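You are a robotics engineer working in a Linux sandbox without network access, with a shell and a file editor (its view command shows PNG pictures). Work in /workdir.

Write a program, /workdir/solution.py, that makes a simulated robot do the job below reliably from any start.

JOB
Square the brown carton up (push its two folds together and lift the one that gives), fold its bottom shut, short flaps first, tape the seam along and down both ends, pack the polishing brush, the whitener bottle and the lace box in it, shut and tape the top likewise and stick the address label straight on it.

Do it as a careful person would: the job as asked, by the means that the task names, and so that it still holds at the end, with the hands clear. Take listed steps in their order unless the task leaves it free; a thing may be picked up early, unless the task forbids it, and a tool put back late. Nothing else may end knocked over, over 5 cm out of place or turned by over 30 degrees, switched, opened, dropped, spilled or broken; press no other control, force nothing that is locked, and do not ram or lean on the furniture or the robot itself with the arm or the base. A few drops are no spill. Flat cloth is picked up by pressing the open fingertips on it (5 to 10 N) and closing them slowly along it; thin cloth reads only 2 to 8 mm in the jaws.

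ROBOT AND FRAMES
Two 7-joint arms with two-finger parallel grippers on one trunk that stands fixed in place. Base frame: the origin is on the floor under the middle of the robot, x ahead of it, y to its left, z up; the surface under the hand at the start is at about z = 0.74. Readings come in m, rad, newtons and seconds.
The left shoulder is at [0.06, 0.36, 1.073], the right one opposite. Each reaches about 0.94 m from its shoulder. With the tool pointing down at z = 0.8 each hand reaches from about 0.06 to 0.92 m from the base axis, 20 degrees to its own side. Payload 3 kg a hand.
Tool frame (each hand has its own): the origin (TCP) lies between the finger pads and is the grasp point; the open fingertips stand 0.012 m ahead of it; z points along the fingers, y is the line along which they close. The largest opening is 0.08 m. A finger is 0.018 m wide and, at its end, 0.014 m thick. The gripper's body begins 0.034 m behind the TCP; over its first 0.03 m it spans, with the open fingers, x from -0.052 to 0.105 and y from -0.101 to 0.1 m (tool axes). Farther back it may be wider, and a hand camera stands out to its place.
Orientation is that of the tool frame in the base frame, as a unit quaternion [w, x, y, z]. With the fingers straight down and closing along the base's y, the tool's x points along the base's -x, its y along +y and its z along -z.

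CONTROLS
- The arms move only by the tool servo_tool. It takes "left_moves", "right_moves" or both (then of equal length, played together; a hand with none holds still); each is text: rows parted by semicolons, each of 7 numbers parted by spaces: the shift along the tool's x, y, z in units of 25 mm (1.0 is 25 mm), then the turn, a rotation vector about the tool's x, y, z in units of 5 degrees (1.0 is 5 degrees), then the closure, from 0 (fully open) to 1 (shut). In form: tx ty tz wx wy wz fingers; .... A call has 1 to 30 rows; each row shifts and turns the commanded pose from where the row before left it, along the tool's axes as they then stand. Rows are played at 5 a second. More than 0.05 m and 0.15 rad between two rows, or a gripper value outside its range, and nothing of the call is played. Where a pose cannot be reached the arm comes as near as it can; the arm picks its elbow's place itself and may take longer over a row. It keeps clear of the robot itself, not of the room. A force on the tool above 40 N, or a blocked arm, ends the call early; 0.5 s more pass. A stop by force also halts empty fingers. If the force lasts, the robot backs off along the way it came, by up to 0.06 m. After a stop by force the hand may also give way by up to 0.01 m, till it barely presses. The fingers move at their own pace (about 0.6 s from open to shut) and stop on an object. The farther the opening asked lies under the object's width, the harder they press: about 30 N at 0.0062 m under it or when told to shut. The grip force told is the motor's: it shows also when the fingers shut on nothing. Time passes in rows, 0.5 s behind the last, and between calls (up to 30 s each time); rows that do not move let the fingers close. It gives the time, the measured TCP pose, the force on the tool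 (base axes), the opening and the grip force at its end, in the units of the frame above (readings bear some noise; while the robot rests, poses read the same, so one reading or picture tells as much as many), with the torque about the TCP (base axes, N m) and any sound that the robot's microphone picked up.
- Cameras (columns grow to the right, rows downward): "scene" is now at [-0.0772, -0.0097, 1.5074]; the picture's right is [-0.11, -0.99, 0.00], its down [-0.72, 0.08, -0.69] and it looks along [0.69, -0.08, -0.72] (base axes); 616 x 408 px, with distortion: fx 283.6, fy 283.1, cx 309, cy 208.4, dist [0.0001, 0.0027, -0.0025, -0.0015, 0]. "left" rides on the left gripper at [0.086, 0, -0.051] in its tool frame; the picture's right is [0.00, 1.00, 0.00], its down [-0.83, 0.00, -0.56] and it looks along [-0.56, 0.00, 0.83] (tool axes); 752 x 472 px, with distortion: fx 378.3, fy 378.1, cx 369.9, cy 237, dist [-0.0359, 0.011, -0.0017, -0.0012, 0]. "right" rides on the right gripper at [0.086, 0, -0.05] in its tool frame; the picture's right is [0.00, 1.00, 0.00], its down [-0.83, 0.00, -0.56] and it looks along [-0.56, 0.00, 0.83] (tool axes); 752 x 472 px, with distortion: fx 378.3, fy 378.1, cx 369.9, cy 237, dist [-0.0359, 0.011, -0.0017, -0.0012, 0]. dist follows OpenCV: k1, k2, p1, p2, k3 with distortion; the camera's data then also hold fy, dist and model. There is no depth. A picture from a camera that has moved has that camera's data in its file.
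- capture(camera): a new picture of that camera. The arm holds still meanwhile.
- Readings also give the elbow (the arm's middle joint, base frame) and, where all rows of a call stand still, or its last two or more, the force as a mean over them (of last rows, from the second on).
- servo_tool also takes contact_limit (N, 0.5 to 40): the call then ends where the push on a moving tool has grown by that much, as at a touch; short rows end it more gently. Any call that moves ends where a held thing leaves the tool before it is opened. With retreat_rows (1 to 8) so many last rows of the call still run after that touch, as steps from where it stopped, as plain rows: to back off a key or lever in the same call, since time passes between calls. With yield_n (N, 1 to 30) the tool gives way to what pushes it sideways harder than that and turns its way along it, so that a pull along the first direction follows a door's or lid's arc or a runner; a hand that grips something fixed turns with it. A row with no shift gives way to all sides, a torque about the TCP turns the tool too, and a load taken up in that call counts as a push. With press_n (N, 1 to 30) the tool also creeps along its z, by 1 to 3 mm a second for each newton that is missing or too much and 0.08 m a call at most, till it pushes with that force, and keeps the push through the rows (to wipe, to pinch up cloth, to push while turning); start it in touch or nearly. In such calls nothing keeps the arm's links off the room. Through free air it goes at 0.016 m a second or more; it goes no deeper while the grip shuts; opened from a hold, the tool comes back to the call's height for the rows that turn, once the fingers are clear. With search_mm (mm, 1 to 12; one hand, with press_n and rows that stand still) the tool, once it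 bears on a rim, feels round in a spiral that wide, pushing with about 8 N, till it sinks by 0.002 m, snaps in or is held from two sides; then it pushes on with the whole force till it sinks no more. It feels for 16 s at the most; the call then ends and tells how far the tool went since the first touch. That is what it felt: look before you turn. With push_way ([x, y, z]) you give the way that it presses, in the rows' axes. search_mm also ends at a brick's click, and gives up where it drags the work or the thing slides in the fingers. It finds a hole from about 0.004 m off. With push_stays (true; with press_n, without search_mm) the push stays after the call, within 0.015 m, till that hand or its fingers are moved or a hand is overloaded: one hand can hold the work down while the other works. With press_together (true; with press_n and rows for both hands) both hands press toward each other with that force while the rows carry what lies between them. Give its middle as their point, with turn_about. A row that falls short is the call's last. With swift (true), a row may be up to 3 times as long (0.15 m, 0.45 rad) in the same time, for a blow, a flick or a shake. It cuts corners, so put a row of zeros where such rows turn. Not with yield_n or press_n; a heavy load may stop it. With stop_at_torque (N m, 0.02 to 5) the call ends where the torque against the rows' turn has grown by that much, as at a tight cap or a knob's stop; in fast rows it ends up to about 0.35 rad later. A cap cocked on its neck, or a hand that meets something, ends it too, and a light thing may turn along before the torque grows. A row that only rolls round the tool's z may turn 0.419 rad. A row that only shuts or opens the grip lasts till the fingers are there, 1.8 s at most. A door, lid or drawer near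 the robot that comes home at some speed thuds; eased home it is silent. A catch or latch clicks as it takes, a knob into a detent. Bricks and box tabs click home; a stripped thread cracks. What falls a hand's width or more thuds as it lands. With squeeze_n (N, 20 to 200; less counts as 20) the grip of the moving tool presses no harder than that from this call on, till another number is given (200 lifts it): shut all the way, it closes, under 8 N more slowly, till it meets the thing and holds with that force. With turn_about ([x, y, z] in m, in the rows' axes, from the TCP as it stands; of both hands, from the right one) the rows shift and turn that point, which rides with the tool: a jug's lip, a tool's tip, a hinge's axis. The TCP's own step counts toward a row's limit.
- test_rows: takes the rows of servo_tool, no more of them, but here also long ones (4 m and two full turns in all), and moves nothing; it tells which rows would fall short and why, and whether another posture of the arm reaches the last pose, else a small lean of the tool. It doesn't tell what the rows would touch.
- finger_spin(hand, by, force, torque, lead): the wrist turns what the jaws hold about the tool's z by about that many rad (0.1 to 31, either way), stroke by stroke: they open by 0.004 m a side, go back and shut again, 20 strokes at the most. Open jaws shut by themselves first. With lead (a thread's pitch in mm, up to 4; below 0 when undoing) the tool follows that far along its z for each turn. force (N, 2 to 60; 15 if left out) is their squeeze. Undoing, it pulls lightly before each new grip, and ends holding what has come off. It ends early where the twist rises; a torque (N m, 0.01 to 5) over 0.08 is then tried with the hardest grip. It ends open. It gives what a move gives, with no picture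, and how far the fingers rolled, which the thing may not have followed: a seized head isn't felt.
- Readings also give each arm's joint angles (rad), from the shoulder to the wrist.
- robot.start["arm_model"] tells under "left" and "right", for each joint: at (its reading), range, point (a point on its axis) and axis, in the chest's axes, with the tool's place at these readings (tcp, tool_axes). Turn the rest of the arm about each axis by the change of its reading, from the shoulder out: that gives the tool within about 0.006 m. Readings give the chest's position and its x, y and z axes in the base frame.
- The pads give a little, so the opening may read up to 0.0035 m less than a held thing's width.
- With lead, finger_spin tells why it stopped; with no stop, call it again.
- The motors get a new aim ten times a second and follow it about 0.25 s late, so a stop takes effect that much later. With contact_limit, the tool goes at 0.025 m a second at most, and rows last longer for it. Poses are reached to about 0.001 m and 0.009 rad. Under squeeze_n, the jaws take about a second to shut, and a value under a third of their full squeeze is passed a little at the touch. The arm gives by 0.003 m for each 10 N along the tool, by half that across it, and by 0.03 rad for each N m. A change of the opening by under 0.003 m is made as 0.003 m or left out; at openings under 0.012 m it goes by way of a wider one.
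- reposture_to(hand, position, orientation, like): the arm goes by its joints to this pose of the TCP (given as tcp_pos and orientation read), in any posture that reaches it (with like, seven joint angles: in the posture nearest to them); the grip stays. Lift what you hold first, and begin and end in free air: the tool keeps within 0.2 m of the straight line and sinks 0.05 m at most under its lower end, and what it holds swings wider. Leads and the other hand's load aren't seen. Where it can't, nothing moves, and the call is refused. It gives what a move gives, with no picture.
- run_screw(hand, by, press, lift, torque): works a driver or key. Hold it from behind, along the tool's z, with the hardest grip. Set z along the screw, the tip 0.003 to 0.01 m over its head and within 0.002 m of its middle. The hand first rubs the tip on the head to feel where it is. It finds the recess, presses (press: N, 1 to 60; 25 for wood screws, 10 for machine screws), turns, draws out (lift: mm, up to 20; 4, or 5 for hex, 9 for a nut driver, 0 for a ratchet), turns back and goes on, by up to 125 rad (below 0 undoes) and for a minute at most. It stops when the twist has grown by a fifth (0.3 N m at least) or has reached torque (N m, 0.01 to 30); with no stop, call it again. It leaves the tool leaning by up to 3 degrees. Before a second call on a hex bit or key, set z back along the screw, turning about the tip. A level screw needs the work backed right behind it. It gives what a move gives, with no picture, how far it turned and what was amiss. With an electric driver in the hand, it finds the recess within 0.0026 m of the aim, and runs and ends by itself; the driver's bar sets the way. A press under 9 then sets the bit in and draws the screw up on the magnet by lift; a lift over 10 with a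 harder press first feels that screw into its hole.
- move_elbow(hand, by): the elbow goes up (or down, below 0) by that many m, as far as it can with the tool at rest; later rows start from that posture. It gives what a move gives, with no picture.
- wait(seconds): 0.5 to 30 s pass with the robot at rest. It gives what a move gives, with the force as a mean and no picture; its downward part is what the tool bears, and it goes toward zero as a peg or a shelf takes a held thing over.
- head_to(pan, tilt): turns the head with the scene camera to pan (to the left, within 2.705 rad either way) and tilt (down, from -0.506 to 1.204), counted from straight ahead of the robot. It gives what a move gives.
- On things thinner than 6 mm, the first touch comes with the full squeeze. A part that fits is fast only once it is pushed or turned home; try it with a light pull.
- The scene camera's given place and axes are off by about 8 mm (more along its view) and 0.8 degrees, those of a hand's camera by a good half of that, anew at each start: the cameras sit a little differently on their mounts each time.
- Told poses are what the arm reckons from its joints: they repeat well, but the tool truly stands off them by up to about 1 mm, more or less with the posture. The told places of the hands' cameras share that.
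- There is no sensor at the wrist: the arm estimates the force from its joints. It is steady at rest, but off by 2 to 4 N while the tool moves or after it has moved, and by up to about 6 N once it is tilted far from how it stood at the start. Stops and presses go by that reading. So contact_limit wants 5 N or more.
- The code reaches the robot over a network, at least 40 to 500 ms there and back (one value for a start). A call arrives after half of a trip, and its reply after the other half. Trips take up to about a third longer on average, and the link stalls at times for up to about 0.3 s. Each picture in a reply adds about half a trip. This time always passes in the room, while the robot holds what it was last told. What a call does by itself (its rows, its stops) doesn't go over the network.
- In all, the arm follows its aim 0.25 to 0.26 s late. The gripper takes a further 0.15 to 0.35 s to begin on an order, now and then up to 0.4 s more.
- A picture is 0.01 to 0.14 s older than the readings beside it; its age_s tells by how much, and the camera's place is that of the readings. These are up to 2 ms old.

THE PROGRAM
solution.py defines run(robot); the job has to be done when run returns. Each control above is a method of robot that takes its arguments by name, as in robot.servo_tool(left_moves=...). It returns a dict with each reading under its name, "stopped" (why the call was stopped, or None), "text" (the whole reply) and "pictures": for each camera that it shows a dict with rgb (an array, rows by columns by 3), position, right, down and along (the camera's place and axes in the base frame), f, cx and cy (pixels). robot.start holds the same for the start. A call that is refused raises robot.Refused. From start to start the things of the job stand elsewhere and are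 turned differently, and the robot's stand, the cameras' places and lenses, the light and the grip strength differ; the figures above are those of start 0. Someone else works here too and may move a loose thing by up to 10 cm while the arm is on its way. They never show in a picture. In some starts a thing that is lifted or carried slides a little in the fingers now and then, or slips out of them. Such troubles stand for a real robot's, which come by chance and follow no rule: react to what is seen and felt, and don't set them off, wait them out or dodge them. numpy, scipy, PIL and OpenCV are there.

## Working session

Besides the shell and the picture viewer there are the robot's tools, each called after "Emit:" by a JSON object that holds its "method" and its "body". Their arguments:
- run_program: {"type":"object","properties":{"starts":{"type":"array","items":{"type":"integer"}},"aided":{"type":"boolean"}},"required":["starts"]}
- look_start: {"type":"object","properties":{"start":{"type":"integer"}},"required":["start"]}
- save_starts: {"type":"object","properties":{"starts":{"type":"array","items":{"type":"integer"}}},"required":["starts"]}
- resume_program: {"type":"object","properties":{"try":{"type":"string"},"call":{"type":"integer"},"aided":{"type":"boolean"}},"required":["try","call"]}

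Start 0 reads:
time_s: 0.0
left_tcp_pos: [0.6324, 0.1485, 1.0723]
left_orientation: [0.0, 0.0, 1.0, 0.0]
left_contact_force: [0.0, 0.0, 0.0]
left_torque: [0.0, 0.0, 0.0]
left_finger_gap: 0.08
left_grasp_force: 0.2
left_joint angles: [0.297, 0.187, 0.063, 1.824, -0.012, 1.133, 0.363]
left_elbow: [0.1921, 0.3139, 1.368]
right_tcp_pos: [0.5104, -0.3794, 1.1039]
right_orientation: [0.0, 0.0, 1.0, 0.0]
right_contact_force: [0.0, 0.0, 0.0]
right_torque: [0.0, 0.0, 0.0]
right_finger_gap: 0.08
right_grasp_force: 0.0
right_joint angles: [-0.037, -0.316, -0.005, 2.325, -0.002, 1.133, -0.042]
right_elbow: [0.0399, -0.3601, 1.3989]
chest position: [-0.0001, 0.0001, 1.073]
chest axes: [[1.0, 0.0, 0.0], [0.0, 1.0, 0.0], [0.0, 0.0, 1.0]]
head pan, tilt: [-0.112, 0.81]
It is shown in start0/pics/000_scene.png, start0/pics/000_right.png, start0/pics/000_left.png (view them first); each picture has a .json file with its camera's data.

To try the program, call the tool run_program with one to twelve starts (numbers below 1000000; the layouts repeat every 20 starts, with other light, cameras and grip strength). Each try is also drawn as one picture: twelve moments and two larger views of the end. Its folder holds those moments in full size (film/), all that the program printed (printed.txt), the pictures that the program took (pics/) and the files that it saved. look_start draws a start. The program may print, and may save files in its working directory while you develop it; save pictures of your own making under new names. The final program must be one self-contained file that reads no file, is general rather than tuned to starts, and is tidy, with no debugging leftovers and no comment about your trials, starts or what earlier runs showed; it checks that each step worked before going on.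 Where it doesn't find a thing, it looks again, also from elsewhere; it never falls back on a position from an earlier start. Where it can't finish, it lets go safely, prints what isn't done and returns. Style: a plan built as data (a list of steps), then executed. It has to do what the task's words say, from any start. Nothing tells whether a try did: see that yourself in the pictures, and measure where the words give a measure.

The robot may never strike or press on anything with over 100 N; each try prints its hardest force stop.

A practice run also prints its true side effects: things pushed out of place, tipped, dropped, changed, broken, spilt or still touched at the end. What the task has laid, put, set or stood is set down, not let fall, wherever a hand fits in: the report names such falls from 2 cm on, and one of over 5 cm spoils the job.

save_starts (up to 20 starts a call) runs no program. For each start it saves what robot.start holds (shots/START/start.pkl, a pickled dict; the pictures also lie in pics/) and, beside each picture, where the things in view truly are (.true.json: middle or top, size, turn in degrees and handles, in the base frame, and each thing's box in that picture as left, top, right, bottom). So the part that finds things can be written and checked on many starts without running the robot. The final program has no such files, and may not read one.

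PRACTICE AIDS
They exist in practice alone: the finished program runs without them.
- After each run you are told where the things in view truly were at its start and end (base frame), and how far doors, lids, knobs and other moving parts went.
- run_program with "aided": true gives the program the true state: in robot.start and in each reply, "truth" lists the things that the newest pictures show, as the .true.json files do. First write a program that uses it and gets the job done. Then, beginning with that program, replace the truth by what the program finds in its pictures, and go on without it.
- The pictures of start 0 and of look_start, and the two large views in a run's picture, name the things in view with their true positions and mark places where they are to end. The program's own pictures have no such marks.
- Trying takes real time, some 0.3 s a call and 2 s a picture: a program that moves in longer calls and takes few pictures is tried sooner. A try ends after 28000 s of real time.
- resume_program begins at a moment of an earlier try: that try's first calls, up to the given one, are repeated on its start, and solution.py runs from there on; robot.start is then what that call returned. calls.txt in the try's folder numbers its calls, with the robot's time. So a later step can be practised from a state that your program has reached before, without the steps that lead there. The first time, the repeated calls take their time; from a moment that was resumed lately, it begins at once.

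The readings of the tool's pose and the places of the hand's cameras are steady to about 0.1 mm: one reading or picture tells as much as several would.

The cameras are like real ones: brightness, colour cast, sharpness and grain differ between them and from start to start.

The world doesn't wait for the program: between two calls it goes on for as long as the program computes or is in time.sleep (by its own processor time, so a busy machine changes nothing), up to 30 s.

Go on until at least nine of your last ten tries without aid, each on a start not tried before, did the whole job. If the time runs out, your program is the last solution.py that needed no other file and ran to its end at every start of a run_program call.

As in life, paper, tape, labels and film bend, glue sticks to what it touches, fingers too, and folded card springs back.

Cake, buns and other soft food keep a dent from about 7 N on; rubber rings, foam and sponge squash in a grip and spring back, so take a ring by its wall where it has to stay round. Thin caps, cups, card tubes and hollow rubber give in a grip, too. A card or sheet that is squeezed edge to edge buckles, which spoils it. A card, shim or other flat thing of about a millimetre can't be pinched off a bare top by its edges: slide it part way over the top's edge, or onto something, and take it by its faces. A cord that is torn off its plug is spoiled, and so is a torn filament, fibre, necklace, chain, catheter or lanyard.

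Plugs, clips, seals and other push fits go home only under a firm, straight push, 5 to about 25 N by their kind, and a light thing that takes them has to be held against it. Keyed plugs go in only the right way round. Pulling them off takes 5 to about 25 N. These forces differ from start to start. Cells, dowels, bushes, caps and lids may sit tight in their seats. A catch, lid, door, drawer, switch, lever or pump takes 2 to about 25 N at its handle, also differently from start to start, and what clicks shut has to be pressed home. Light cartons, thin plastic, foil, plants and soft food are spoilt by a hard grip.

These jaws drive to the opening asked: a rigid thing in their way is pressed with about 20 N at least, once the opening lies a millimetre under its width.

```bash
cd /workdir; ls -laR . | head -50; cat start0/pics/*.json; nproc; free -g; python3 -V
```

```text
.:
total 16
drwxr-xr-x  4 agent agent 4096 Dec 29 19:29 .
drwxr-xr-x 22 root  root  4096 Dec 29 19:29 ..
drwxr-xr-x  2 agent agent 4096 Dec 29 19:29 pics
drwxr-xr-x  3 agent agent 4096 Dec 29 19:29 start0

./pics:
total 8
drwxr-xr-x 2 agent agent 4096 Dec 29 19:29 .
drwxr-xr-x 4 agent agent 4096 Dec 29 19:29 ..

./start0:
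total 12
drwxr-xr-x 3 agent agent 4096 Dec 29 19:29 .
drwxr-xr-x 4 agent agent 4096 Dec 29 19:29 ..
drwxr-xr-x 2 agent agent 4096 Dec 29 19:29 pics

./start0/pics:
total 1188
drwxr-xr-x 2 agent agent   4096 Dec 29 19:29 .
drwxr-xr-x 3 agent agent   4096 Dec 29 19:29 ..
-rw-r--r-- 1 agent agent    271 Jan  1  1970 000_left.json
-rw-r--r-- 1 agent agent 430179 Jan  1  1970 000_left.png
-rw-r--r-- 1 agent agent    272 Jan  1  1970 000_right.json
-rw-r--r-- 1 agent agent 442500 Jan  1  1970 000_right.png
-rw-r--r-- 1 agent agent    279 Jan  1  1970 000_scene.json
-rw-r--r-- 1 agent agent 315359 Jan  1  1970 000_scene.png
{"position": [0.5473, 0.148, 1.1217], "right": [0.0002, 1.0, 0.0015], "down": [0.8278, -0.0009, 0.561], "along": [0.561, 0.0011, -0.8278], "f": 378.3, "cx": 369.9, "cy": 237.0, "fy": 378.1, "dist": [-0.0359, 0.011, -0.0017, -0.0012, 0], "model": "radial", "age_s": 0.043}{"position": [0.4243, -0.379, 1.155], "right": [0.0005, 1.0, 0.0017], "down": [0.8277, -0.0013, 0.5613], "along": [0.5613, 0.001, -0.8277], "f": 378.3, "cx": 369.9, "cy": 237.0, "fy": 378.1, "dist": [-0.0359, 0.011, -0.0017, -0.0012, 0], "model": "radial", "age_s": 0.037}{"position": [-0.0772, -0.0097, 1.5074], "right": [-0.111, -0.9938, 0.0], "down": [-0.7199, 0.0804, -0.6894], "along": [0.6851, -0.0765, -0.7244], "f": 283.6, "cx": 309.0, "cy": 208.4, "fy": 283.1, "dist": [0.0001, 0.0027, -0.0025, -0.0015, 0], "model": "radial", "age_s": 0.042}2
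               total        used        free      shared  buff/cache   available
Mem:               3           0           3           0           0           3
Swap:              0           0           0
Python 3.13.15
```

View /workdir/start0/pics/000_scene.png

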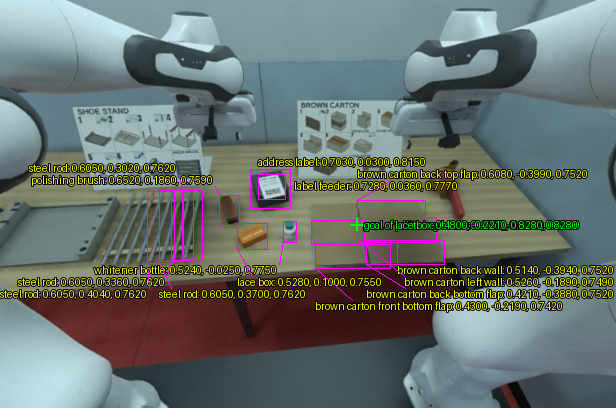

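View /workdir/start0/pics/000_right.png

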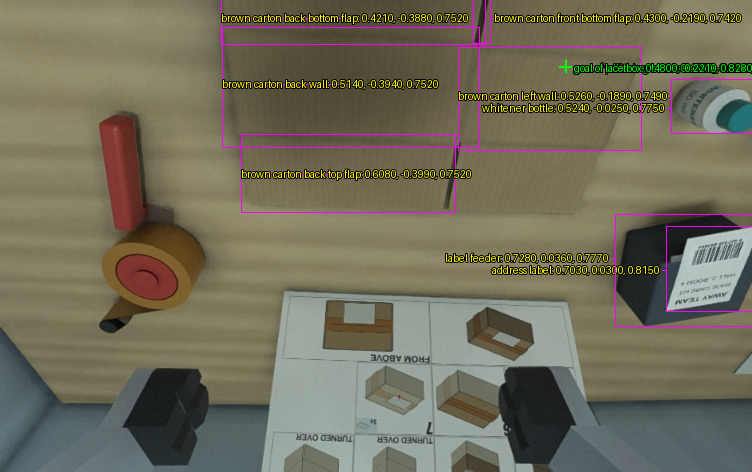

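View /workdir/start0/pics/000_left.png

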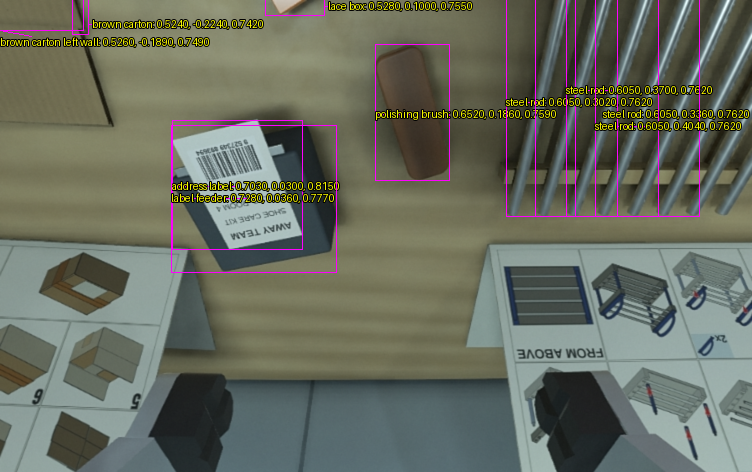

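Emit:
{"method": "save_starts", "body": {"starts": [0,1,2,3,4,5,6,7,8,9,10,11,12,13,14,15,16,17,18,19]}}

```text
shots/0: start.pkl, pics/000_scene.true.json, pics/000_right.true.json, pics/000_left.true.json
shots/1: start.pkl, pics/000_scene.true.json, pics/000_right.true.json, pics/000_left.true.json
shots/2: start.pkl, pics/000_scene.true.json, pics/000_right.true.json, pics/000_left.true.json
shots/3: start.pkl, pics/000_scene.true.json, pics/000_right.true.json, pics/000_left.true.json
shots/4: start.pkl, pics/000_scene.true.json, pics/000_right.true.json, pics/000_left.true.json
shots/5: start.pkl, pics/000_scene.true.json, pics/000_right.true.json, pics/000_left.true.json
shots/6: start.pkl, pics/000_scene.true.json, pics/000_right.true.json, pics/000_left.true.json
shots/7: start.pkl, pics/000_scene.true.json, pics/000_right.true.json, pics/000_left.true.json
shots/8: start.pkl, pics/000_scene.true.json, pics/000_right.true.json, pics/000_left.true.json
shots/9: start.pkl, pics/000_scene.true.json, pics/000_right.true.json, pics/000_left.true.json
shots/10: start.pkl, pics/000_scene.true.json, pics/000_right.true.json, pics/000_left.true.json
shots/11: start.pkl, pics/000_scene.true.json, pics/000_right.true.json, pics/000_left.true.json
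shots/12: start.pkl, pics/000_scene.true.json, pics/000_right.true.json, pics/000_left.true.json
shots/13: start.pkl, pics/000_scene.true.json, pics/000_right.true.json, pics/000_left.true.json
shots/14: start.pkl, pics/000_scene.true.json, pics/000_right.true.json, pics/000_left.true.json
shots/15: start.pkl, pics/000_scene.true.json, pics/000_right.true.json, pics/000_left.true.json
shots/16: start.pkl, pics/000_scene.true.json, pics/000_right.true.json, pics/000_left.true.json
shots/17: start.pkl, pics/000_scene.true.json, pics/000_right.true.json, pics/000_left.true.json
shots/18: start.pkl, pics/000_scene.true.json, pics/000_right.true.json, pics/000_left.true.json
shots/19: start.pkl, pics/000_scene.true.json, pics/000_right.true.json, pics/000_left.true.json
```

```bash
cd /workdir; ls -la shots/0 shots/0/pics; cat shots/0/pics/000_scene.true.json | python3 -m json.tool --compact | head -c 9000; echo; python3 -c "
import pickle
d=pickle.load(open('shots/0/start.pkl','rb'))
for k,v in d.items():
    if k=='pictures':
        for c,p in v.items(): print(c,{kk:(vv if kk!='rgb' else vv.shape) for kk,vv in p.items()})
    else: print(k,':',v)
"; pip list 2>/dev/null
```

```text
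shots/0:
total 2836
drwxr-xr-x  3 agent agent    4096 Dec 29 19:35 .
drwxr-xr-x 22 agent agent    4096 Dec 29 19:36 ..
drwxr-xr-x  2 agent agent    4096 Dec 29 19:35 pics
-rw-r--r--  1 agent agent 2888734 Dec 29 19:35 start.pkl

shots/0/pics:
total 1188
drwxr-xr-x 2 agent agent   4096 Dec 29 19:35 .
drwxr-xr-x 3 agent agent   4096 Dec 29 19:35 ..
-rw-r--r-- 1 agent agent    271 Jan  1  1970 000_left.json
-rw-r--r-- 1 agent agent 427004 Jan  1  1970 000_left.png
-rw-r--r-- 1 agent agent   2887 Jan  1  1970 000_left.true.json
-rw-r--r-- 1 agent agent    272 Jan  1  1970 000_right.json
-rw-r--r-- 1 agent agent 446551 Jan  1  1970 000_right.png
-rw-r--r-- 1 agent agent   2835 Jan  1  1970 000_right.true.json
-rw-r--r-- 1 agent agent    279 Jan  1  1970 000_scene.json
-rw-r--r-- 1 agent agent 299975 Jan  1  1970 000_scene.png
-rw-r--r-- 1 agent agent   3014 Jan  1  1970 000_scene.true.json
{"time_s":0.0,"things":[{"name":"brown carton","centre":[0.524,-0.224,0.742],"size":[0.24,0.101,0.004],"yaw":-93.0,"tilt":0,"foot_top_z":[0.74,0.743]},{"name":"polishing brush","centre":[0.652,0.186,0.759],"size":[0.12,0.042,0.038],"yaw":19.0,"tilt":0,"foot_top_z":[0.74,0.778],"box":[219,195,239,225]},{"name":"brown carton inside","top":[0.48,-0.221,0.828],"size":[0.228,0.158],"yaw":-93.0},{"name":"whitener bottle","centre":[0.524,-0.025,0.775],"size":[0.042,0.042,0.071],"yaw":173.0,"tilt":0,"foot_top_z":[0.74,0.811],"box":[283,221,296,242]},{"name":"lace box","centre":[0.528,0.1,0.755],"size":[0.085,0.048,0.03],"yaw":117.0,"tilt":0,"foot_top_z":[0.74,0.77],"box":[237,223,267,249]},{"name":"address label","centre":[0.703,0.03,0.815],"size":[0.076,0.114,0.0],"yaw":-77.0,"tilt":0,"foot_top_z":[0.814,0.816],"box":[258,174,285,199]},{"name":"label feeder","centre":[0.728,0.036,0.777],"size":[0.12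,0.118,0.075],"yaw":-77.0,"tilt":0,"foot_top_z":[0.74,0.815],"box":[250,169,290,208]},{"name":"steel rod","centre":[0.605,0.302,0.762],"size":[0.308,0.012,0.012],"yaw":0.0,"tilt":11,"foot_top_z":[0.755,0.769],"box":[182,190,202,259]},{"name":"brown carton back wall","centre":[0.514,-0.394,0.752],"moves":"turns","axis":[-1.0,0.06,0.0],"pivot":[0.507,-0.513,0.75],"now":178.0,"shut_open":[90.0,0.0],"box":[359,217,436,242]},{"name":"brown carton back bottom flap","centre":[0.421,-0.388,0.752],"handles":[[0.384,-0.425,0.752]],"moves":"turns","axis":[-0.06,-1.0,0.0],"pivot":[0.464,-0.391,0.752],"now":0.0,"shut_open":[90.0,0.0],"box":[366,240,444,264]},{"name":"steel rod","centre":[0.605,0.336,0.762],"size":[0.308,0.012,0.012],"yaw":0.0,"tilt":11,"foot_top_z":[0.755,0.769],"box":[171,190,193,260]},{"name":"brown carton back top flap","centre":[0.608,-0.399,0.752],"handles":[[0.643,-0.401,0.752]],"moves":"turns","axis":[0.06,1.0,0.0],"pivot":[0.565,-0.397,0.752],"now":0.0,"shut_open":[90.0,0.0],"box":[357,200,425,219]},{"name":"steel rod","centre":[0.605,0.37,0.762],"size":[0.308,0.012,0.012],"yaw":0.0,"tilt":11,"foot_top_z":[0.755,0.769],"box":[159,190,183,261]},{"name":"brown carton left wall","centre":[0.526,-0.189,0.749],"moves":"turns","axis":[-1.0,0.06,0.0],"pivot":[0.521,-0.274,0.75],"now":2.0,"shut_open":[90.0,0.0],"box":[311,220,364,244]},{"name":"steel rod","centre":[0.605,0.404,0.762],"size":[0.308,0.012,0.012],"yaw":0.0,"tilt":11,"foot_top_z":[0.755,0.769],"box":[147,191,174,263]},{"name":"brown carton front bottom flap","centre":[0.43,-0.219,0.742],"handles":[[0.398,-0.178,0.742]],"moves":"turns","axis":[0.06,1.0,0.0],"pivot":[0.473,-0.221,0.742],"now":0.0,"shut_open":[90.0,0.0],"box":[315,244,390,268]}]}

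stopped : None
text : time_s: 0.0
left_tcp_pos: [0.6324, 0.1485, 1.0723]
left_orientation: [0.0, 0.0, 1.0, 0.0]
left_contact_force: [0.0, 0.0, 0.0]
left_torque: [0.0, 0.0, 0.0]
left_finger_gap: 0.08
left_grasp_force: 0.2
left_joint angles: [0.297, 0.187, 0.063, 1.824, -0.012, 1.133, 0.363]
left_elbow: [0.1921, 0.3139, 1.368]
right_tcp_pos: [0.5104, -0.3794, 1.1039]
right_orientation: [0.0, 0.0, 1.0, 0.0]
right_contact_force: [0.0, 0.0, 0.0]
right_torque: [0.0, 0.0, 0.0]
right_finger_gap: 0.08
right_grasp_force: 0.0
right_joint angles: [-0.037, -0.316, -0.005, 2.325, -0.002, 1.133, -0.042]
right_elbow: [0.0399, -0.3601, 1.3989]
chest position: [-0.0001, 0.0001, 1.073]
chest axes: [[1.0, 0.0, 0.0], [0.0, 1.0, 0.0], [0.0, 0.0, 1.0]]
head pan, tilt: [-0.112, 0.81]
time_s : 0.0
left_tcp_pos : [0.6324, 0.1485, 1.0723]
left_orientation : [0.0, 0.0, 1.0, 0.0]
left_contact_force : [0.0, 0.0, 0.0]
left_torque : [0.0, 0.0, 0.0]
left_finger_gap : 0.08
left_grasp_force : 0.2
left_joint angles : [0.297, 0.187, 0.063, 1.824, -0.012, 1.133, 0.363]
left_elbow : [0.1921, 0.3139, 1.368]
right_tcp_pos : [0.5104, -0.3794, 1.1039]
right_orientation : [0.0, 0.0, 1.0, 0.0]
right_contact_force : [0.0, 0.0, 0.0]
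right_torque : [0.0, 0.0, 0.0]
right_finger_gap : 0.08
right_grasp_force : 0.0
right_joint angles : [-0.037, -0.316, -0.005, 2.325, -0.002, 1.133, -0.042]
right_elbow : [0.0399, -0.3601, 1.3989]
chest position : [-0.0001, 0.0001, 1.073]
chest axes : [[1.0, 0.0, 0.0], [0.0, 1.0, 0.0], [0.0, 0.0, 1.0]]
head pan, tilt : [-0.112, 0.81]
scene {'position': array([-0.0772, -0.0097,  1.5074]), 'right': array([-0.111 , -0.9938,  0.    ]), 'down': array([-0.7199,  0.0804, -0.6894]), 'along': array([ 0.6851, -0.0765, -0.7244]), 'f': 283.6, 'cx': 309.0, 'cy': 208.4, 'fy': 283.1, 'dist': array([ 0.0001,  0.0027, -0.0025, -0.0015,  0.    ]), 'model': 'radial', 'age_s': 0.042, 'rgb': (408, 616, 3)}
right {'position': array([ 0.4243, -0.379 ,  1.155 ]), 'right': array([5.0e-04, 1.0e+00, 1.7e-03]), 'down': array([ 0.8277, -0.0013,  0.5613]), 'along': array([ 0.5613,  0.001 , -0.8277]), 'f': 378.3, 'cx': 369.9, 'cy': 237.0, 'fy': 378.1, 'dist': array([-0.0359,  0.011 , -0.0017, -0.0012,  0.    ]), 'model': 'radial', 'age_s': 0.037, 'rgb': (472, 752, 3)}
left {'position': array([0.5473, 0.148 , 1.1217]), 'right': array([2.0e-04, 1.0e+00, 1.5e-03]), 'down': array([ 0.8278, -0.0009,  0.561 ]), 'along': array([ 0.561 ,  0.0011, -0.8278]), 'f': 378.3, 'cx': 369.9, 'cy': 237.0, 'fy': 378.1, 'dist': array([-0.0359,  0.011 , -0.0017, -0.0012,  0.    ]), 'model': 'radial', 'age_s': 0.043, 'rgb': (472, 752, 3)}
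arm_model : {'left': {'at': [0.29583, 0.18745, 0.06231, 1.82317, -0.01222, 1.13202, 0.3625], 'range': [[-2.86234, 2.86234], [-1.72788, 1.72788], [-2.86234, 2.86234], [0.10472, 3.03687], [-2.86234, 2.86234], [-0.57596, 3.12414], [-3.64774, 2.07694]], 'point': [[0.06, 0.36, 0.0], [0.06, 0.36, 0.0], [0.1163, 0.3428, 0.3105], [0.1922, 0.3143, 0.2951], [0.5503, 0.1796, 0.2064], [0.5503, 0.1796, 0.2064], [0.6325, 0.1484, 0.0993]], 'axis': [[0.0, 0.0, -1.0], [0.2916, 0.9565, 0.0], [-0.1783, 0.0543, -0.9825], [0.3495, 0.9369, -0.0116], [-0.8461, 0.321, 0.4255], [0.3544, 0.9351, -0.0005], [0.0008, 0.0002, 1.0]], 'slides': [False, False, False, False, False, False, False], 'tcp': [0.6324, 0.1484, -0.0007], 'tool_axes': [[-1.0, -0.0001, 0.0008], [-0.0001, 1.0, -0.0002], [-0.0008, -0.0002, -1.0]]}, 'right': {'at': [-0.03752, -0.31625, -0.00506, 2.32495, -0.00192, 1.13307, -0.04119], 'range': [[-2.86234, 2.86234], [-1.72788, 1.72788], [-2.86234, 2.86234], [0.10472, 3.03687], [-2.86234, 2.86234], [-0.57596, 3.12414], [-3.64774, 2.07694]], 'point': [[0.06, -0.36, 0.0], [0.06, -0.36, 0.0], [-0.0382, -0.3563, 0.3003], [0.0401, -0.3597, 0.326], [0.4225, -0.3757, 0.2378], [0.4225, -0.3757, 0.2378], [0.5104, -0.3793, 0.1308]], 'axis': [[0.0, 0.0, 1.0], [0.0374, 0.9993, 0.0], [-0.3108, 0.0116, 0.9504], [0.0422, 0.9991, 0.0015], [0.9048, -0.0375, -0.4241], [0.0414, 0.9991, -0.0002], [-0.0003, -0.0001, -1.0]], 'slides': [False, False, False, False, False, False, False], 'tcp': [0.5104, -0.3793, 0.0308], 'tool_axes': [[-1.0, 0.0002, 0.0003], [0.0002, 1.0, -0.0001], [-0.0003, -0.0001, -1.0]]}}
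```

```bash
cd /workdir; python3 - <<'E'
import json,glob
for c in ['right','left']:
    d=json.load(open(f'shots/0/pics/000_{c}.true.json'))
    for t in d['things']: print(c,t)
for s in range(20):
    print('--',s)
    seen={}
    for c in ['scene','right','left']:
        d=json.load(open(f'shots/{s}/pics/000_{c}.true.json'))
        for t in d['things']:
            if t['name'] not in seen: seen[t['name']]=t
    for n,t in seen.items():
        if 'flap' in n or 'wall' in n or 'rod' in n: continue
        print('  ',n,t.get('centre',t.get('top')),t.get('size'),t.get('yaw'))
E
```

```text
right {'name': 'brown carton', 'centre': [0.524, -0.224, 0.742], 'size': [0.24, 0.101, 0.004], 'yaw': -93.0, 'tilt': 0, 'foot_top_z': [0.74, 0.743]}
right {'name': 'polishing brush', 'centre': [0.652, 0.186, 0.759], 'size': [0.12, 0.042, 0.038], 'yaw': 19.0, 'tilt': 0, 'foot_top_z': [0.74, 0.778]}
right {'name': 'brown carton inside', 'top': [0.48, -0.221, 0.828], 'size': [0.228, 0.158], 'yaw': -93.0}
right {'name': 'whitener bottle', 'centre': [0.524, -0.025, 0.775], 'size': [0.042, 0.042, 0.071], 'yaw': 173.0, 'tilt': 0, 'foot_top_z': [0.74, 0.811], 'box': [671, 79, 758, 133]}
right {'name': 'lace box', 'centre': [0.528, 0.1, 0.755], 'size': [0.085, 0.048, 0.03], 'yaw': 117.0, 'tilt': 0, 'foot_top_z': [0.74, 0.77]}
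right {'name': 'address label', 'centre': [0.703, 0.03, 0.815], 'size': [0.076, 0.114, 0.0], 'yaw': -77.0, 'tilt': 0, 'foot_top_z': [0.814, 0.816], 'box': [666, 226, 758, 311]}
right {'name': 'label feeder', 'centre': [0.728, 0.036, 0.777], 'size': [0.12, 0.118, 0.075], 'yaw': -77.0, 'tilt': 0, 'foot_top_z': [0.74, 0.815], 'box': [615, 214, 758, 326]}
right {'name': 'steel rod', 'centre': [0.605, 0.302, 0.762], 'size': [0.308, 0.012, 0.012], 'yaw': 0.0, 'tilt': 11, 'foot_top_z': [0.755, 0.769]}
right {'name': 'brown carton back wall', 'centre': [0.514, -0.394, 0.752], 'moves': 'turns', 'axis': [-1.0, 0.06, 0.0], 'pivot': [0.507, -0.513, 0.75], 'now': 178.0, 'shut_open': [90.0, 0.0], 'box': [222, 27, 479, 147]}
right {'name': 'brown carton back bottom flap', 'centre': [0.421, -0.388, 0.752], 'handles': [[0.384, -0.425, 0.752]], 'moves': 'turns', 'axis': [-0.06, -1.0, 0.0], 'pivot': [0.464, -0.391, 0.752], 'now': 0.0, 'shut_open': [90.0, 0.0], 'box': [221, -10, 485, 44]}
right {'name': 'steel rod', 'centre': [0.605, 0.336, 0.762], 'size': [0.308, 0.012, 0.012], 'yaw': 0.0, 'tilt': 11, 'foot_top_z': [0.755, 0.769]}
right {'name': 'brown carton back top flap', 'centre': [0.608, -0.399, 0.752], 'handles': [[0.643, -0.401, 0.752]], 'moves': 'turns', 'axis': [0.06, 1.0, 0.0], 'pivot': [0.565, -0.397, 0.752], 'now': 0.0, 'shut_open': [90.0, 0.0], 'box': [241, 134, 455, 212]}
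right {'name': 'steel rod', 'centre': [0.605, 0.37, 0.762], 'size': [0.308, 0.012, 0.012], 'yaw': 0.0, 'tilt': 11, 'foot_top_z': [0.755, 0.769]}
right {'name': 'brown carton left wall', 'centre': [0.526, -0.189, 0.749], 'moves': 'turns', 'axis': [-1.0, 0.06, 0.0], 'pivot': [0.521, -0.274, 0.75], 'now': 2.0, 'shut_open': [90.0, 0.0], 'box': [458, 47, 641, 150]}
right {'name': 'steel rod', 'centre': [0.605, 0.404, 0.762], 'size': [0.308, 0.012, 0.012], 'yaw': 0.0, 'tilt': 11, 'foot_top_z': [0.755, 0.769]}
right {'name': 'brown carton front bottom flap', 'centre': [0.43, -0.219, 0.742], 'handles': [[0.398, -0.178, 0.742]], 'moves': 'turns', 'axis': [0.06, 1.0, 0.0], 'pivot': [0.473, -0.221, 0.742], 'now': 0.0, 'shut_open': [90.0, 0.0], 'box': [473, -10, 490, 43]}
left {'name': 'brown carton', 'centre': [0.524, -0.224, 0.742], 'size': [0.24, 0.101, 0.004], 'yaw': -93.0, 'tilt': 0, 'foot_top_z': [0.74, 0.743], 'box': [72, -9, 88, 34]}
left {'name': 'polishing brush', 'centre': [0.652, 0.186, 0.759], 'size': [0.12, 0.042, 0.038], 'yaw': 19.0, 'tilt': 0, 'foot_top_z': [0.74, 0.778], 'box': [375, 44, 449, 180]}
left {'name': 'brown carton inside', 'top': [0.48, -0.221, 0.828], 'size': [0.228, 0.158], 'yaw': -93.0}
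left {'name': 'whitener bottle', 'centre': [0.524, -0.025, 0.775], 'size': [0.042, 0.042, 0.071], 'yaw': 173.0, 'tilt': 0, 'foot_top_z': [0.74, 0.811]}
left {'name': 'lace box', 'centre': [0.528, 0.1, 0.755], 'size': [0.085, 0.048, 0.03], 'yaw': 117.0, 'tilt': 0, 'foot_top_z': [0.74, 0.77], 'box': [265, -11, 324, 15]}
left {'name': 'address label', 'centre': [0.703, 0.03, 0.815], 'size': [0.076, 0.114, 0.0], 'yaw': -77.0, 'tilt': 0, 'foot_top_z': [0.814, 0.816], 'box': [172, 120, 302, 249]}
left {'name': 'label feeder', 'centre': [0.728, 0.036, 0.777], 'size': [0.12, 0.118, 0.075], 'yaw': -77.0, 'tilt': 0, 'foot_top_z': [0.74, 0.815], 'box': [171, 125, 336, 272]}
left {'name': 'steel rod', 'centre': [0.605, 0.302, 0.762], 'size': [0.308, 0.012, 0.012], 'yaw': 0.0, 'tilt': 11, 'foot_top_z': [0.755, 0.769], 'box': [506, -10, 575, 216]}
left {'name': 'brown carton back wall', 'centre': [0.514, -0.394, 0.752], 'moves': 'turns', 'axis': [-1.0, 0.06, 0.0], 'pivot': [0.507, -0.513, 0.75], 'now': 178.0, 'shut_open': [90.0, 0.0]}
left {'name': 'brown carton back bottom flap', 'centre': [0.421, -0.388, 0.752], 'handles': [[0.384, -0.425, 0.752]], 'moves': 'turns', 'axis': [-0.06, -1.0, 0.0], 'pivot': [0.464, -0.391, 0.752], 'now': 0.0, 'shut_open': [90.0, 0.0]}
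left {'name': 'steel rod', 'centre': [0.605, 0.336, 0.762], 'size': [0.308, 0.012, 0.012], 'yaw': 0.0, 'tilt': 11, 'foot_top_z': [0.755, 0.769], 'box': [535, -10, 617, 216]}
left {'name': 'brown carton back top flap', 'centre': [0.608, -0.399, 0.752], 'handles': [[0.643, -0.401, 0.752]], 'moves': 'turns', 'axis': [0.06, 1.0, 0.0], 'pivot': [0.565, -0.397, 0.752], 'now': 0.0, 'shut_open': [90.0, 0.0]}
left {'name': 'steel rod', 'centre': [0.605, 0.37, 0.762], 'size': [0.308, 0.012, 0.012], 'yaw': 0.0, 'tilt': 11, 'foot_top_z': [0.755, 0.769], 'box': [566, -9, 658, 216]}
left {'name': 'brown carton left wall', 'centre': [0.526, -0.189, 0.749], 'moves': 'turns', 'axis': [-1.0, 0.06, 0.0], 'pivot': [0.521, -0.274, 0.75], 'now': 2.0, 'shut_open': [90.0, 0.0], 'box': [-21, -9, 83, 30]}
left {'name': 'steel rod', 'centre': [0.605, 0.404, 0.762], 'size': [0.308, 0.012, 0.012], 'yaw': 0.0, 'tilt': 11, 'foot_top_z': [0.755, 0.769], 'box': [595, -9, 699, 216]}
left {'name': 'brown carton front bottom flap', 'centre': [0.43, -0.219, 0.742], 'handles': [[0.398, -0.178, 0.742]], 'moves': 'turns', 'axis': [0.06, 1.0, 0.0], 'pivot': [0.473, -0.221, 0.742], 'now': 0.0, 'shut_open': [90.0, 0.0]}
-- 0
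   brown carton [0.524, -0.224, 0.742] [0.24, 0.101, 0.004] -93.0
   polishing brush [0.652, 0.186, 0.759] [0.12, 0.042, 0.038] 19.0
   brown carton inside [0.48, -0.221, 0.828] [0.228, 0.158] -93.0
   whitener bottle [0.524, -0.025, 0.775] [0.042, 0.042, 0.071] 173.0
   lace box [0.528, 0.1, 0.755] [0.085, 0.048, 0.03] 117.0
   address label [0.703, 0.03, 0.815] [0.076, 0.114, 0.0] -77.0
   label feeder [0.728, 0.036, 0.777] [0.12, 0.118, 0.075] -77.0
-- 1
   brown carton [0.48, -0.065, 0.742] [0.24, 0.101, 0.004] -90.0
   polishing brush [0.415, 0.125, 0.759] [0.12, 0.042, 0.038] 0.0
   brown carton inside [0.435, -0.065, 0.828] [0.228, 0.158] -90.0
   whitener bottle [0.387, 0.207, 0.775] [0.042, 0.042, 0.071] 10.0
   lace box [0.353, 0.321, 0.755] [0.085, 0.048, 0.03] 67.0
   address label [0.59, 0.18, 0.815] [0.076, 0.114, 0.0] -90.0
   label feeder [0.616, 0.18, 0.777] [0.12, 0.118, 0.075] -90.0
-- 2
   brown carton [0.549, -0.132, 0.742] [0.24, 0.101, 0.004] -101.0
   polishing brush [0.326, -0.078, 0.759] [0.12, 0.042, 0.038] 30.0
   brown carton inside [0.505, -0.124, 0.828] [0.228, 0.158] -101.0
   whitener bottle [0.342, 0.037, 0.775] [0.042, 0.042, 0.071] -2.0
   lace box [0.434, 0.14, 0.755] [0.085, 0.048, 0.03] 85.0
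   address label [0.561, 0.125, 0.815] [0.076, 0.114, 0.0] -64.0
   label feeder [0.585, 0.137, 0.777] [0.12, 0.118, 0.075] -64.0
   leaflet [0.783, -0.251, 0.873] [0.42, 0.193, 0.265] -96.0
-- 3
   polishing brush [0.362, 0.127, 0.759] [0.12, 0.042, 0.038] 160.0
   brown carton inside [0.396, -0.303, 0.828] [0.228, 0.158] -91.0
   whitener bottle [0.35, -0.082, 0.775] [0.042, 0.042, 0.071] 90.0
   lace box [0.352, 0.016, 0.755] [0.085, 0.048, 0.03] -100.0
   address label [0.58, -0.045, 0.815] [0.076, 0.114, 0.0] -74.0
   label feeder [0.605, -0.038, 0.777] [0.12, 0.118, 0.075] -74.0
   red tape gun [0.473, -0.654, 0.769] [0.307, 0.125, 0.058] -8.0
-- 4
   brown carton [0.43, -0.065, 0.742] [0.24, 0.101, 0.004] -90.0
   polishing brush [0.375, 0.137, 0.759] [0.12, 0.042, 0.038] 168.0
   brown carton inside [0.385, -0.065, 0.828] [0.228, 0.158] -90.0
   whitener bottle [0.444, 0.233, 0.775] [0.042, 0.042, 0.071] 16.0
   lace box [0.348, 0.26, 0.755] [0.085, 0.048, 0.03] -9.0
   address label [0.54, 0.18, 0.815] [0.076, 0.114, 0.0] -90.0
   leaflet [0.799, -0.15, 0.873] [0.42, 0.193, 0.265] -90.0
   label feeder [0.566, 0.18, 0.777] [0.12, 0.118, 0.075] -90.0
-- 5
   brown carton [0.514, -0.248, 0.742] [0.24, 0.101, 0.004] -89.0
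   polishing brush [0.385, -0.021, 0.759] [0.12, 0.042, 0.038] -164.0
   brown carton inside [0.469, -0.249, 0.828] [0.228, 0.158] -89.0
   whitener bottle [0.37, 0.09, 0.775] [0.042, 0.042, 0.071] -24.0
   lace box [0.462, 0.131, 0.755] [0.085, 0.048, 0.03] 178.0
   address label [0.523, -0.015, 0.815] [0.076, 0.114, 0.0] -87.0
   label feeder [0.549, -0.013, 0.777] [0.12, 0.118, 0.075] -87.0
-- 6
   brown carton [0.619, -0.207, 0.742] [0.24, 0.101, 0.004] -111.0
   polishing brush [0.603, 0.045, 0.759] [0.12, 0.042, 0.038] 20.0
   brown carton inside [0.577, -0.191, 0.828] [0.228, 0.158] -111.0
   whitener bottle [0.611, 0.179, 0.775] [0.042, 0.042, 0.071] 97.0
   lace box [0.469, 0.135, 0.755] [0.085, 0.048, 0.03] 49.0
   address label [0.722, 0.009, 0.815] [0.076, 0.114, 0.0] -95.0
   label feeder [0.748, 0.007, 0.777] [0.12, 0.118, 0.075] -95.0
-- 7
   polishing brush [0.479, 0.145, 0.759] [0.12, 0.042, 0.038] 65.0
   brown carton inside [0.364, -0.123, 0.828] [0.228, 0.158] -68.0
   whitener bottle [0.589, -0.015, 0.775] [0.042, 0.042, 0.071] -87.0
   lace box [0.353, 0.158, 0.755] [0.085, 0.048, 0.03] 115.0
   address label [0.619, 0.15, 0.815] [0.076, 0.114, 0.0] -65.0
   label feeder [0.642, 0.161, 0.777] [0.12, 0.118, 0.075] -65.0
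   leaflet [0.837, -0.228, 0.873] [0.42, 0.193, 0.265] -92.0
   red tape gun [0.552, -0.536, 0.769] [0.307, 0.125, 0.058] 5.0
-- 8
   brown carton [0.516, -0.218, 0.742] [0.24, 0.101, 0.004] -120.0
   polishing brush [0.345, 0.028, 0.759] [0.12, 0.042, 0.038] 106.0
   brown carton inside [0.478, -0.195, 0.828] [0.228, 0.158] -120.0
   whitener bottle [0.498, 0.22, 0.775] [0.042, 0.042, 0.071] 147.0
   lace box [0.309, 0.172, 0.755] [0.085, 0.048, 0.03] -71.0
   address label [0.489, 0.024, 0.815] [0.076, 0.114, 0.0] -91.0
   label feeder [0.515, 0.024, 0.777] [0.12, 0.118, 0.075] -91.0
   leaflet [0.817, -0.237, 0.873] [0.42, 0.193, 0.265] -89.0
-- 9
   polishing brush [0.38, 0.015, 0.759] [0.12, 0.042, 0.038] 113.0
   brown carton inside [0.388, -0.213, 0.828] [0.228, 0.158] -74.0
   whitener bottle [0.315, 0.192, 0.775] [0.042, 0.042, 0.071] 179.0
   lace box [0.453, 0.2, 0.755] [0.085, 0.048, 0.03] 30.0
   address label [0.58, 0.053, 0.815] [0.076, 0.114, 0.0] -58.0
   label feeder [0.602, 0.067, 0.777] [0.12, 0.118, 0.075] -58.0
   leaflet [0.757, -0.293, 0.873] [0.42, 0.193, 0.265] -97.0
   red tape gun [0.435, -0.555, 0.769] [0.307, 0.125, 0.058] -1.0
-- 10
   polishing brush [0.421, -0.002, 0.759] [0.12, 0.042, 0.038] 163.0
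   brown carton inside [0.432, -0.191, 0.828] [0.228, 0.158] -82.0
   whitener bottle [0.309, 0.098, 0.775] [0.042, 0.042, 0.071] -123.0
   lace box [0.399, 0.186, 0.755] [0.085, 0.048, 0.03] -77.0
   address label [0.506, 0.139, 0.815] [0.076, 0.114, 0.0] -100.0
   label feeder [0.531, 0.135, 0.777] [0.12, 0.118, 0.075] -100.0
   red tape gun [0.475, -0.546, 0.769] [0.307, 0.125, 0.058] -1.0
-- 11
   brown carton [0.608, -0.239, 0.742] [0.24, 0.101, 0.004] -100.0
   polishing brush [0.485, 0.003, 0.759] [0.12, 0.042, 0.038] 57.0
   brown carton inside [0.565, -0.232, 0.828] [0.228, 0.158] -100.0
   whitener bottle [0.443, 0.192, 0.775] [0.042, 0.042, 0.071] -44.0
   lace box [0.624, 0.127, 0.755] [0.085, 0.048, 0.03] -100.0
   address label [0.743, 0.031, 0.815] [0.076, 0.114, 0.0] -77.0
-- 12
   brown carton [0.393, -0.167, 0.742] [0.24, 0.101, 0.004] -100.0
   polishing brush [0.328, 0.044, 0.759] [0.12, 0.042, 0.038] -21.0
   brown carton inside [0.349, -0.159, 0.828] [0.228, 0.158] -100.0
   whitener bottle [0.373, 0.263, 0.775] [0.042, 0.042, 0.071] 172.0
   lace box [0.471, 0.04, 0.755] [0.085, 0.048, 0.03] 126.0
   address label [0.513, 0.191, 0.815] [0.076, 0.114, 0.0] -96.0
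   label feeder [0.539, 0.188, 0.777] [0.12, 0.118, 0.075] -96.0
   leaflet [0.759, -0.167, 0.873] [0.42, 0.193, 0.265] -107.0
   red tape gun [0.523, -0.553, 0.769] [0.307, 0.125, 0.058] 8.0
-- 13
   brown carton [0.412, -0.195, 0.742] [0.24, 0.101, 0.004] -85.0
   polishing brush [0.486, 0.232, 0.759] [0.12, 0.042, 0.038] 45.0
   brown carton inside [0.368, -0.199, 0.828] [0.228, 0.158] -85.0
   whitener bottle [0.352, 0.007, 0.775] [0.042, 0.042, 0.071] 135.0
   lace box [0.354, 0.216, 0.755] [0.085, 0.048, 0.03] -16.0
   address label [0.58, 0.039, 0.815] [0.076, 0.114, 0.0] -119.0
   label feeder [0.603, 0.027, 0.777] [0.12, 0.118, 0.075] -119.0
-- 14
   brown carton [0.569, -0.235, 0.742] [0.24, 0.101, 0.004] -104.0
   polishing brush [0.509, -0.022, 0.759] [0.12, 0.042, 0.038] -1.0
   brown carton inside [0.525, -0.224, 0.828] [0.228, 0.158] -104.0
   whitener bottle [0.599, 0.169, 0.775] [0.042, 0.042, 0.071] -152.0
   lace box [0.527, 0.079, 0.755] [0.085, 0.048, 0.03] 170.0
   address label [0.658, 0.05, 0.815] [0.076, 0.114, 0.0] -114.0
   label feeder [0.682, 0.04, 0.777] [0.12, 0.118, 0.075] -114.0
-- 15
   polishing brush [0.394, 0.13, 0.759] [0.12, 0.042, 0.038] -47.0
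   brown carton inside [0.401, -0.16, 0.828] [0.228, 0.158] -100.0
   whitener bottle [0.494, 0.02, 0.775] [0.042, 0.042, 0.071] -37.0
   lace box [0.562, 0.262, 0.755] [0.085, 0.048, 0.03] -49.0
   address label [0.623, 0.102, 0.815] [0.076, 0.114, 0.0] -61.0
   label feeder [0.646, 0.114, 0.777] [0.12, 0.118, 0.075] -61.0
-- 16
   polishing brush [0.338, 0.08, 0.759] [0.12, 0.042, 0.038] 86.0
   brown carton inside [0.37, -0.132, 0.828] [0.228, 0.158] -81.0
   whitener bottle [0.464, 0.089, 0.775] [0.042, 0.042, 0.071] -81.0
   lace box [0.334, 0.254, 0.755] [0.085, 0.048, 0.03] 17.0
   address label [0.603, 0.123, 0.815] [0.076, 0.114, 0.0] -121.0
   label feeder [0.625, 0.11, 0.777] [0.12, 0.118, 0.075] -121.0
   leaflet [0.789, -0.265, 0.873] [0.42, 0.193, 0.265] -85.0
-- 17
   brown carton [0.48, -0.065, 0.742] [0.24, 0.101, 0.004] -90.0
   polishing brush [0.46, 0.144, 0.759] [0.12, 0.042, 0.038] -170.0
   brown carton inside [0.435, -0.065, 0.828] [0.228, 0.158] -90.0
   whitener bottle [0.47, 0.298, 0.775] [0.042, 0.042, 0.071] 8.0
   lace box [0.365, 0.272, 0.755] [0.085, 0.048, 0.03] 135.0
   address label [0.59, 0.18, 0.815] [0.076, 0.114, 0.0] -90.0
   leaflet [0.849, -0.15, 0.873] [0.42, 0.193, 0.265] -90.0
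   label feeder [0.616, 0.18, 0.777] [0.12, 0.118, 0.075] -90.0
-- 18
   polishing brush [0.334, 0.103, 0.759] [0.12, 0.042, 0.038] 120.0
   brown carton inside [0.363, -0.164, 0.828] [0.228, 0.158] -65.0
   whitener bottle [0.447, 0.268, 0.775] [0.042, 0.042, 0.071] 162.0
   lace box [0.351, 0.233, 0.755] [0.085, 0.048, 0.03] 151.0
   address label [0.571, 0.114, 0.815] [0.076, 0.114, 0.0] -96.0
   leaflet [0.751, -0.227, 0.873] [0.42, 0.193, 0.265] -86.0
   label feeder [0.597, 0.112, 0.777] [0.12, 0.118, 0.075] -96.0
   red tape gun [0.571, -0.528, 0.769] [0.307, 0.125, 0.058] 0.0
-- 19
   brown carton [0.699, -0.255, 0.742] [0.24, 0.101, 0.004] -109.0
   polishing brush [0.588, 0.001, 0.759] [0.12, 0.042, 0.038] 156.0
   brown carton inside [0.657, -0.24, 0.828] [0.228, 0.158] -109.0
   whitener bottle [0.693, 0.112, 0.775] [0.042, 0.042, 0.071] 93.0
   lace box [0.569, 0.181, 0.755] [0.085, 0.048, 0.03] -29.0
   address label [0.814, 0.037, 0.815] [0.076, 0.114, 0.0] -63.0
```

```bash
cd /workdir; mkdir -p my; python3 - <<'E'
from PIL import Image
ims=[Image.open(f'shots/{s}/pics/000_scene.png').crop((0,60,616,330)) for s in range(20)]
for k in range(2):
    W=Image.new('RGB',(616*2,270*5))
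    for i in range(10):
        W.paste(ims[k*10+i],((i%2)*616,(i//2)*270))
    W.save(f'my/scenes{k}.png')
E
python3 -c "import cv2,scipy,numpy;print(cv2.__version__,scipy.__version__,numpy.__version__)"; python3 -c "import matplotlib" ; python3 -c "import mujoco"
```

```text
4.12.0 1.16.1 2.3.5Traceback (most recent call last):
  File "<string>", line 1, in <module>
    import matplotlib
ModuleNotFoundError: No module named 'matplotlib'
```

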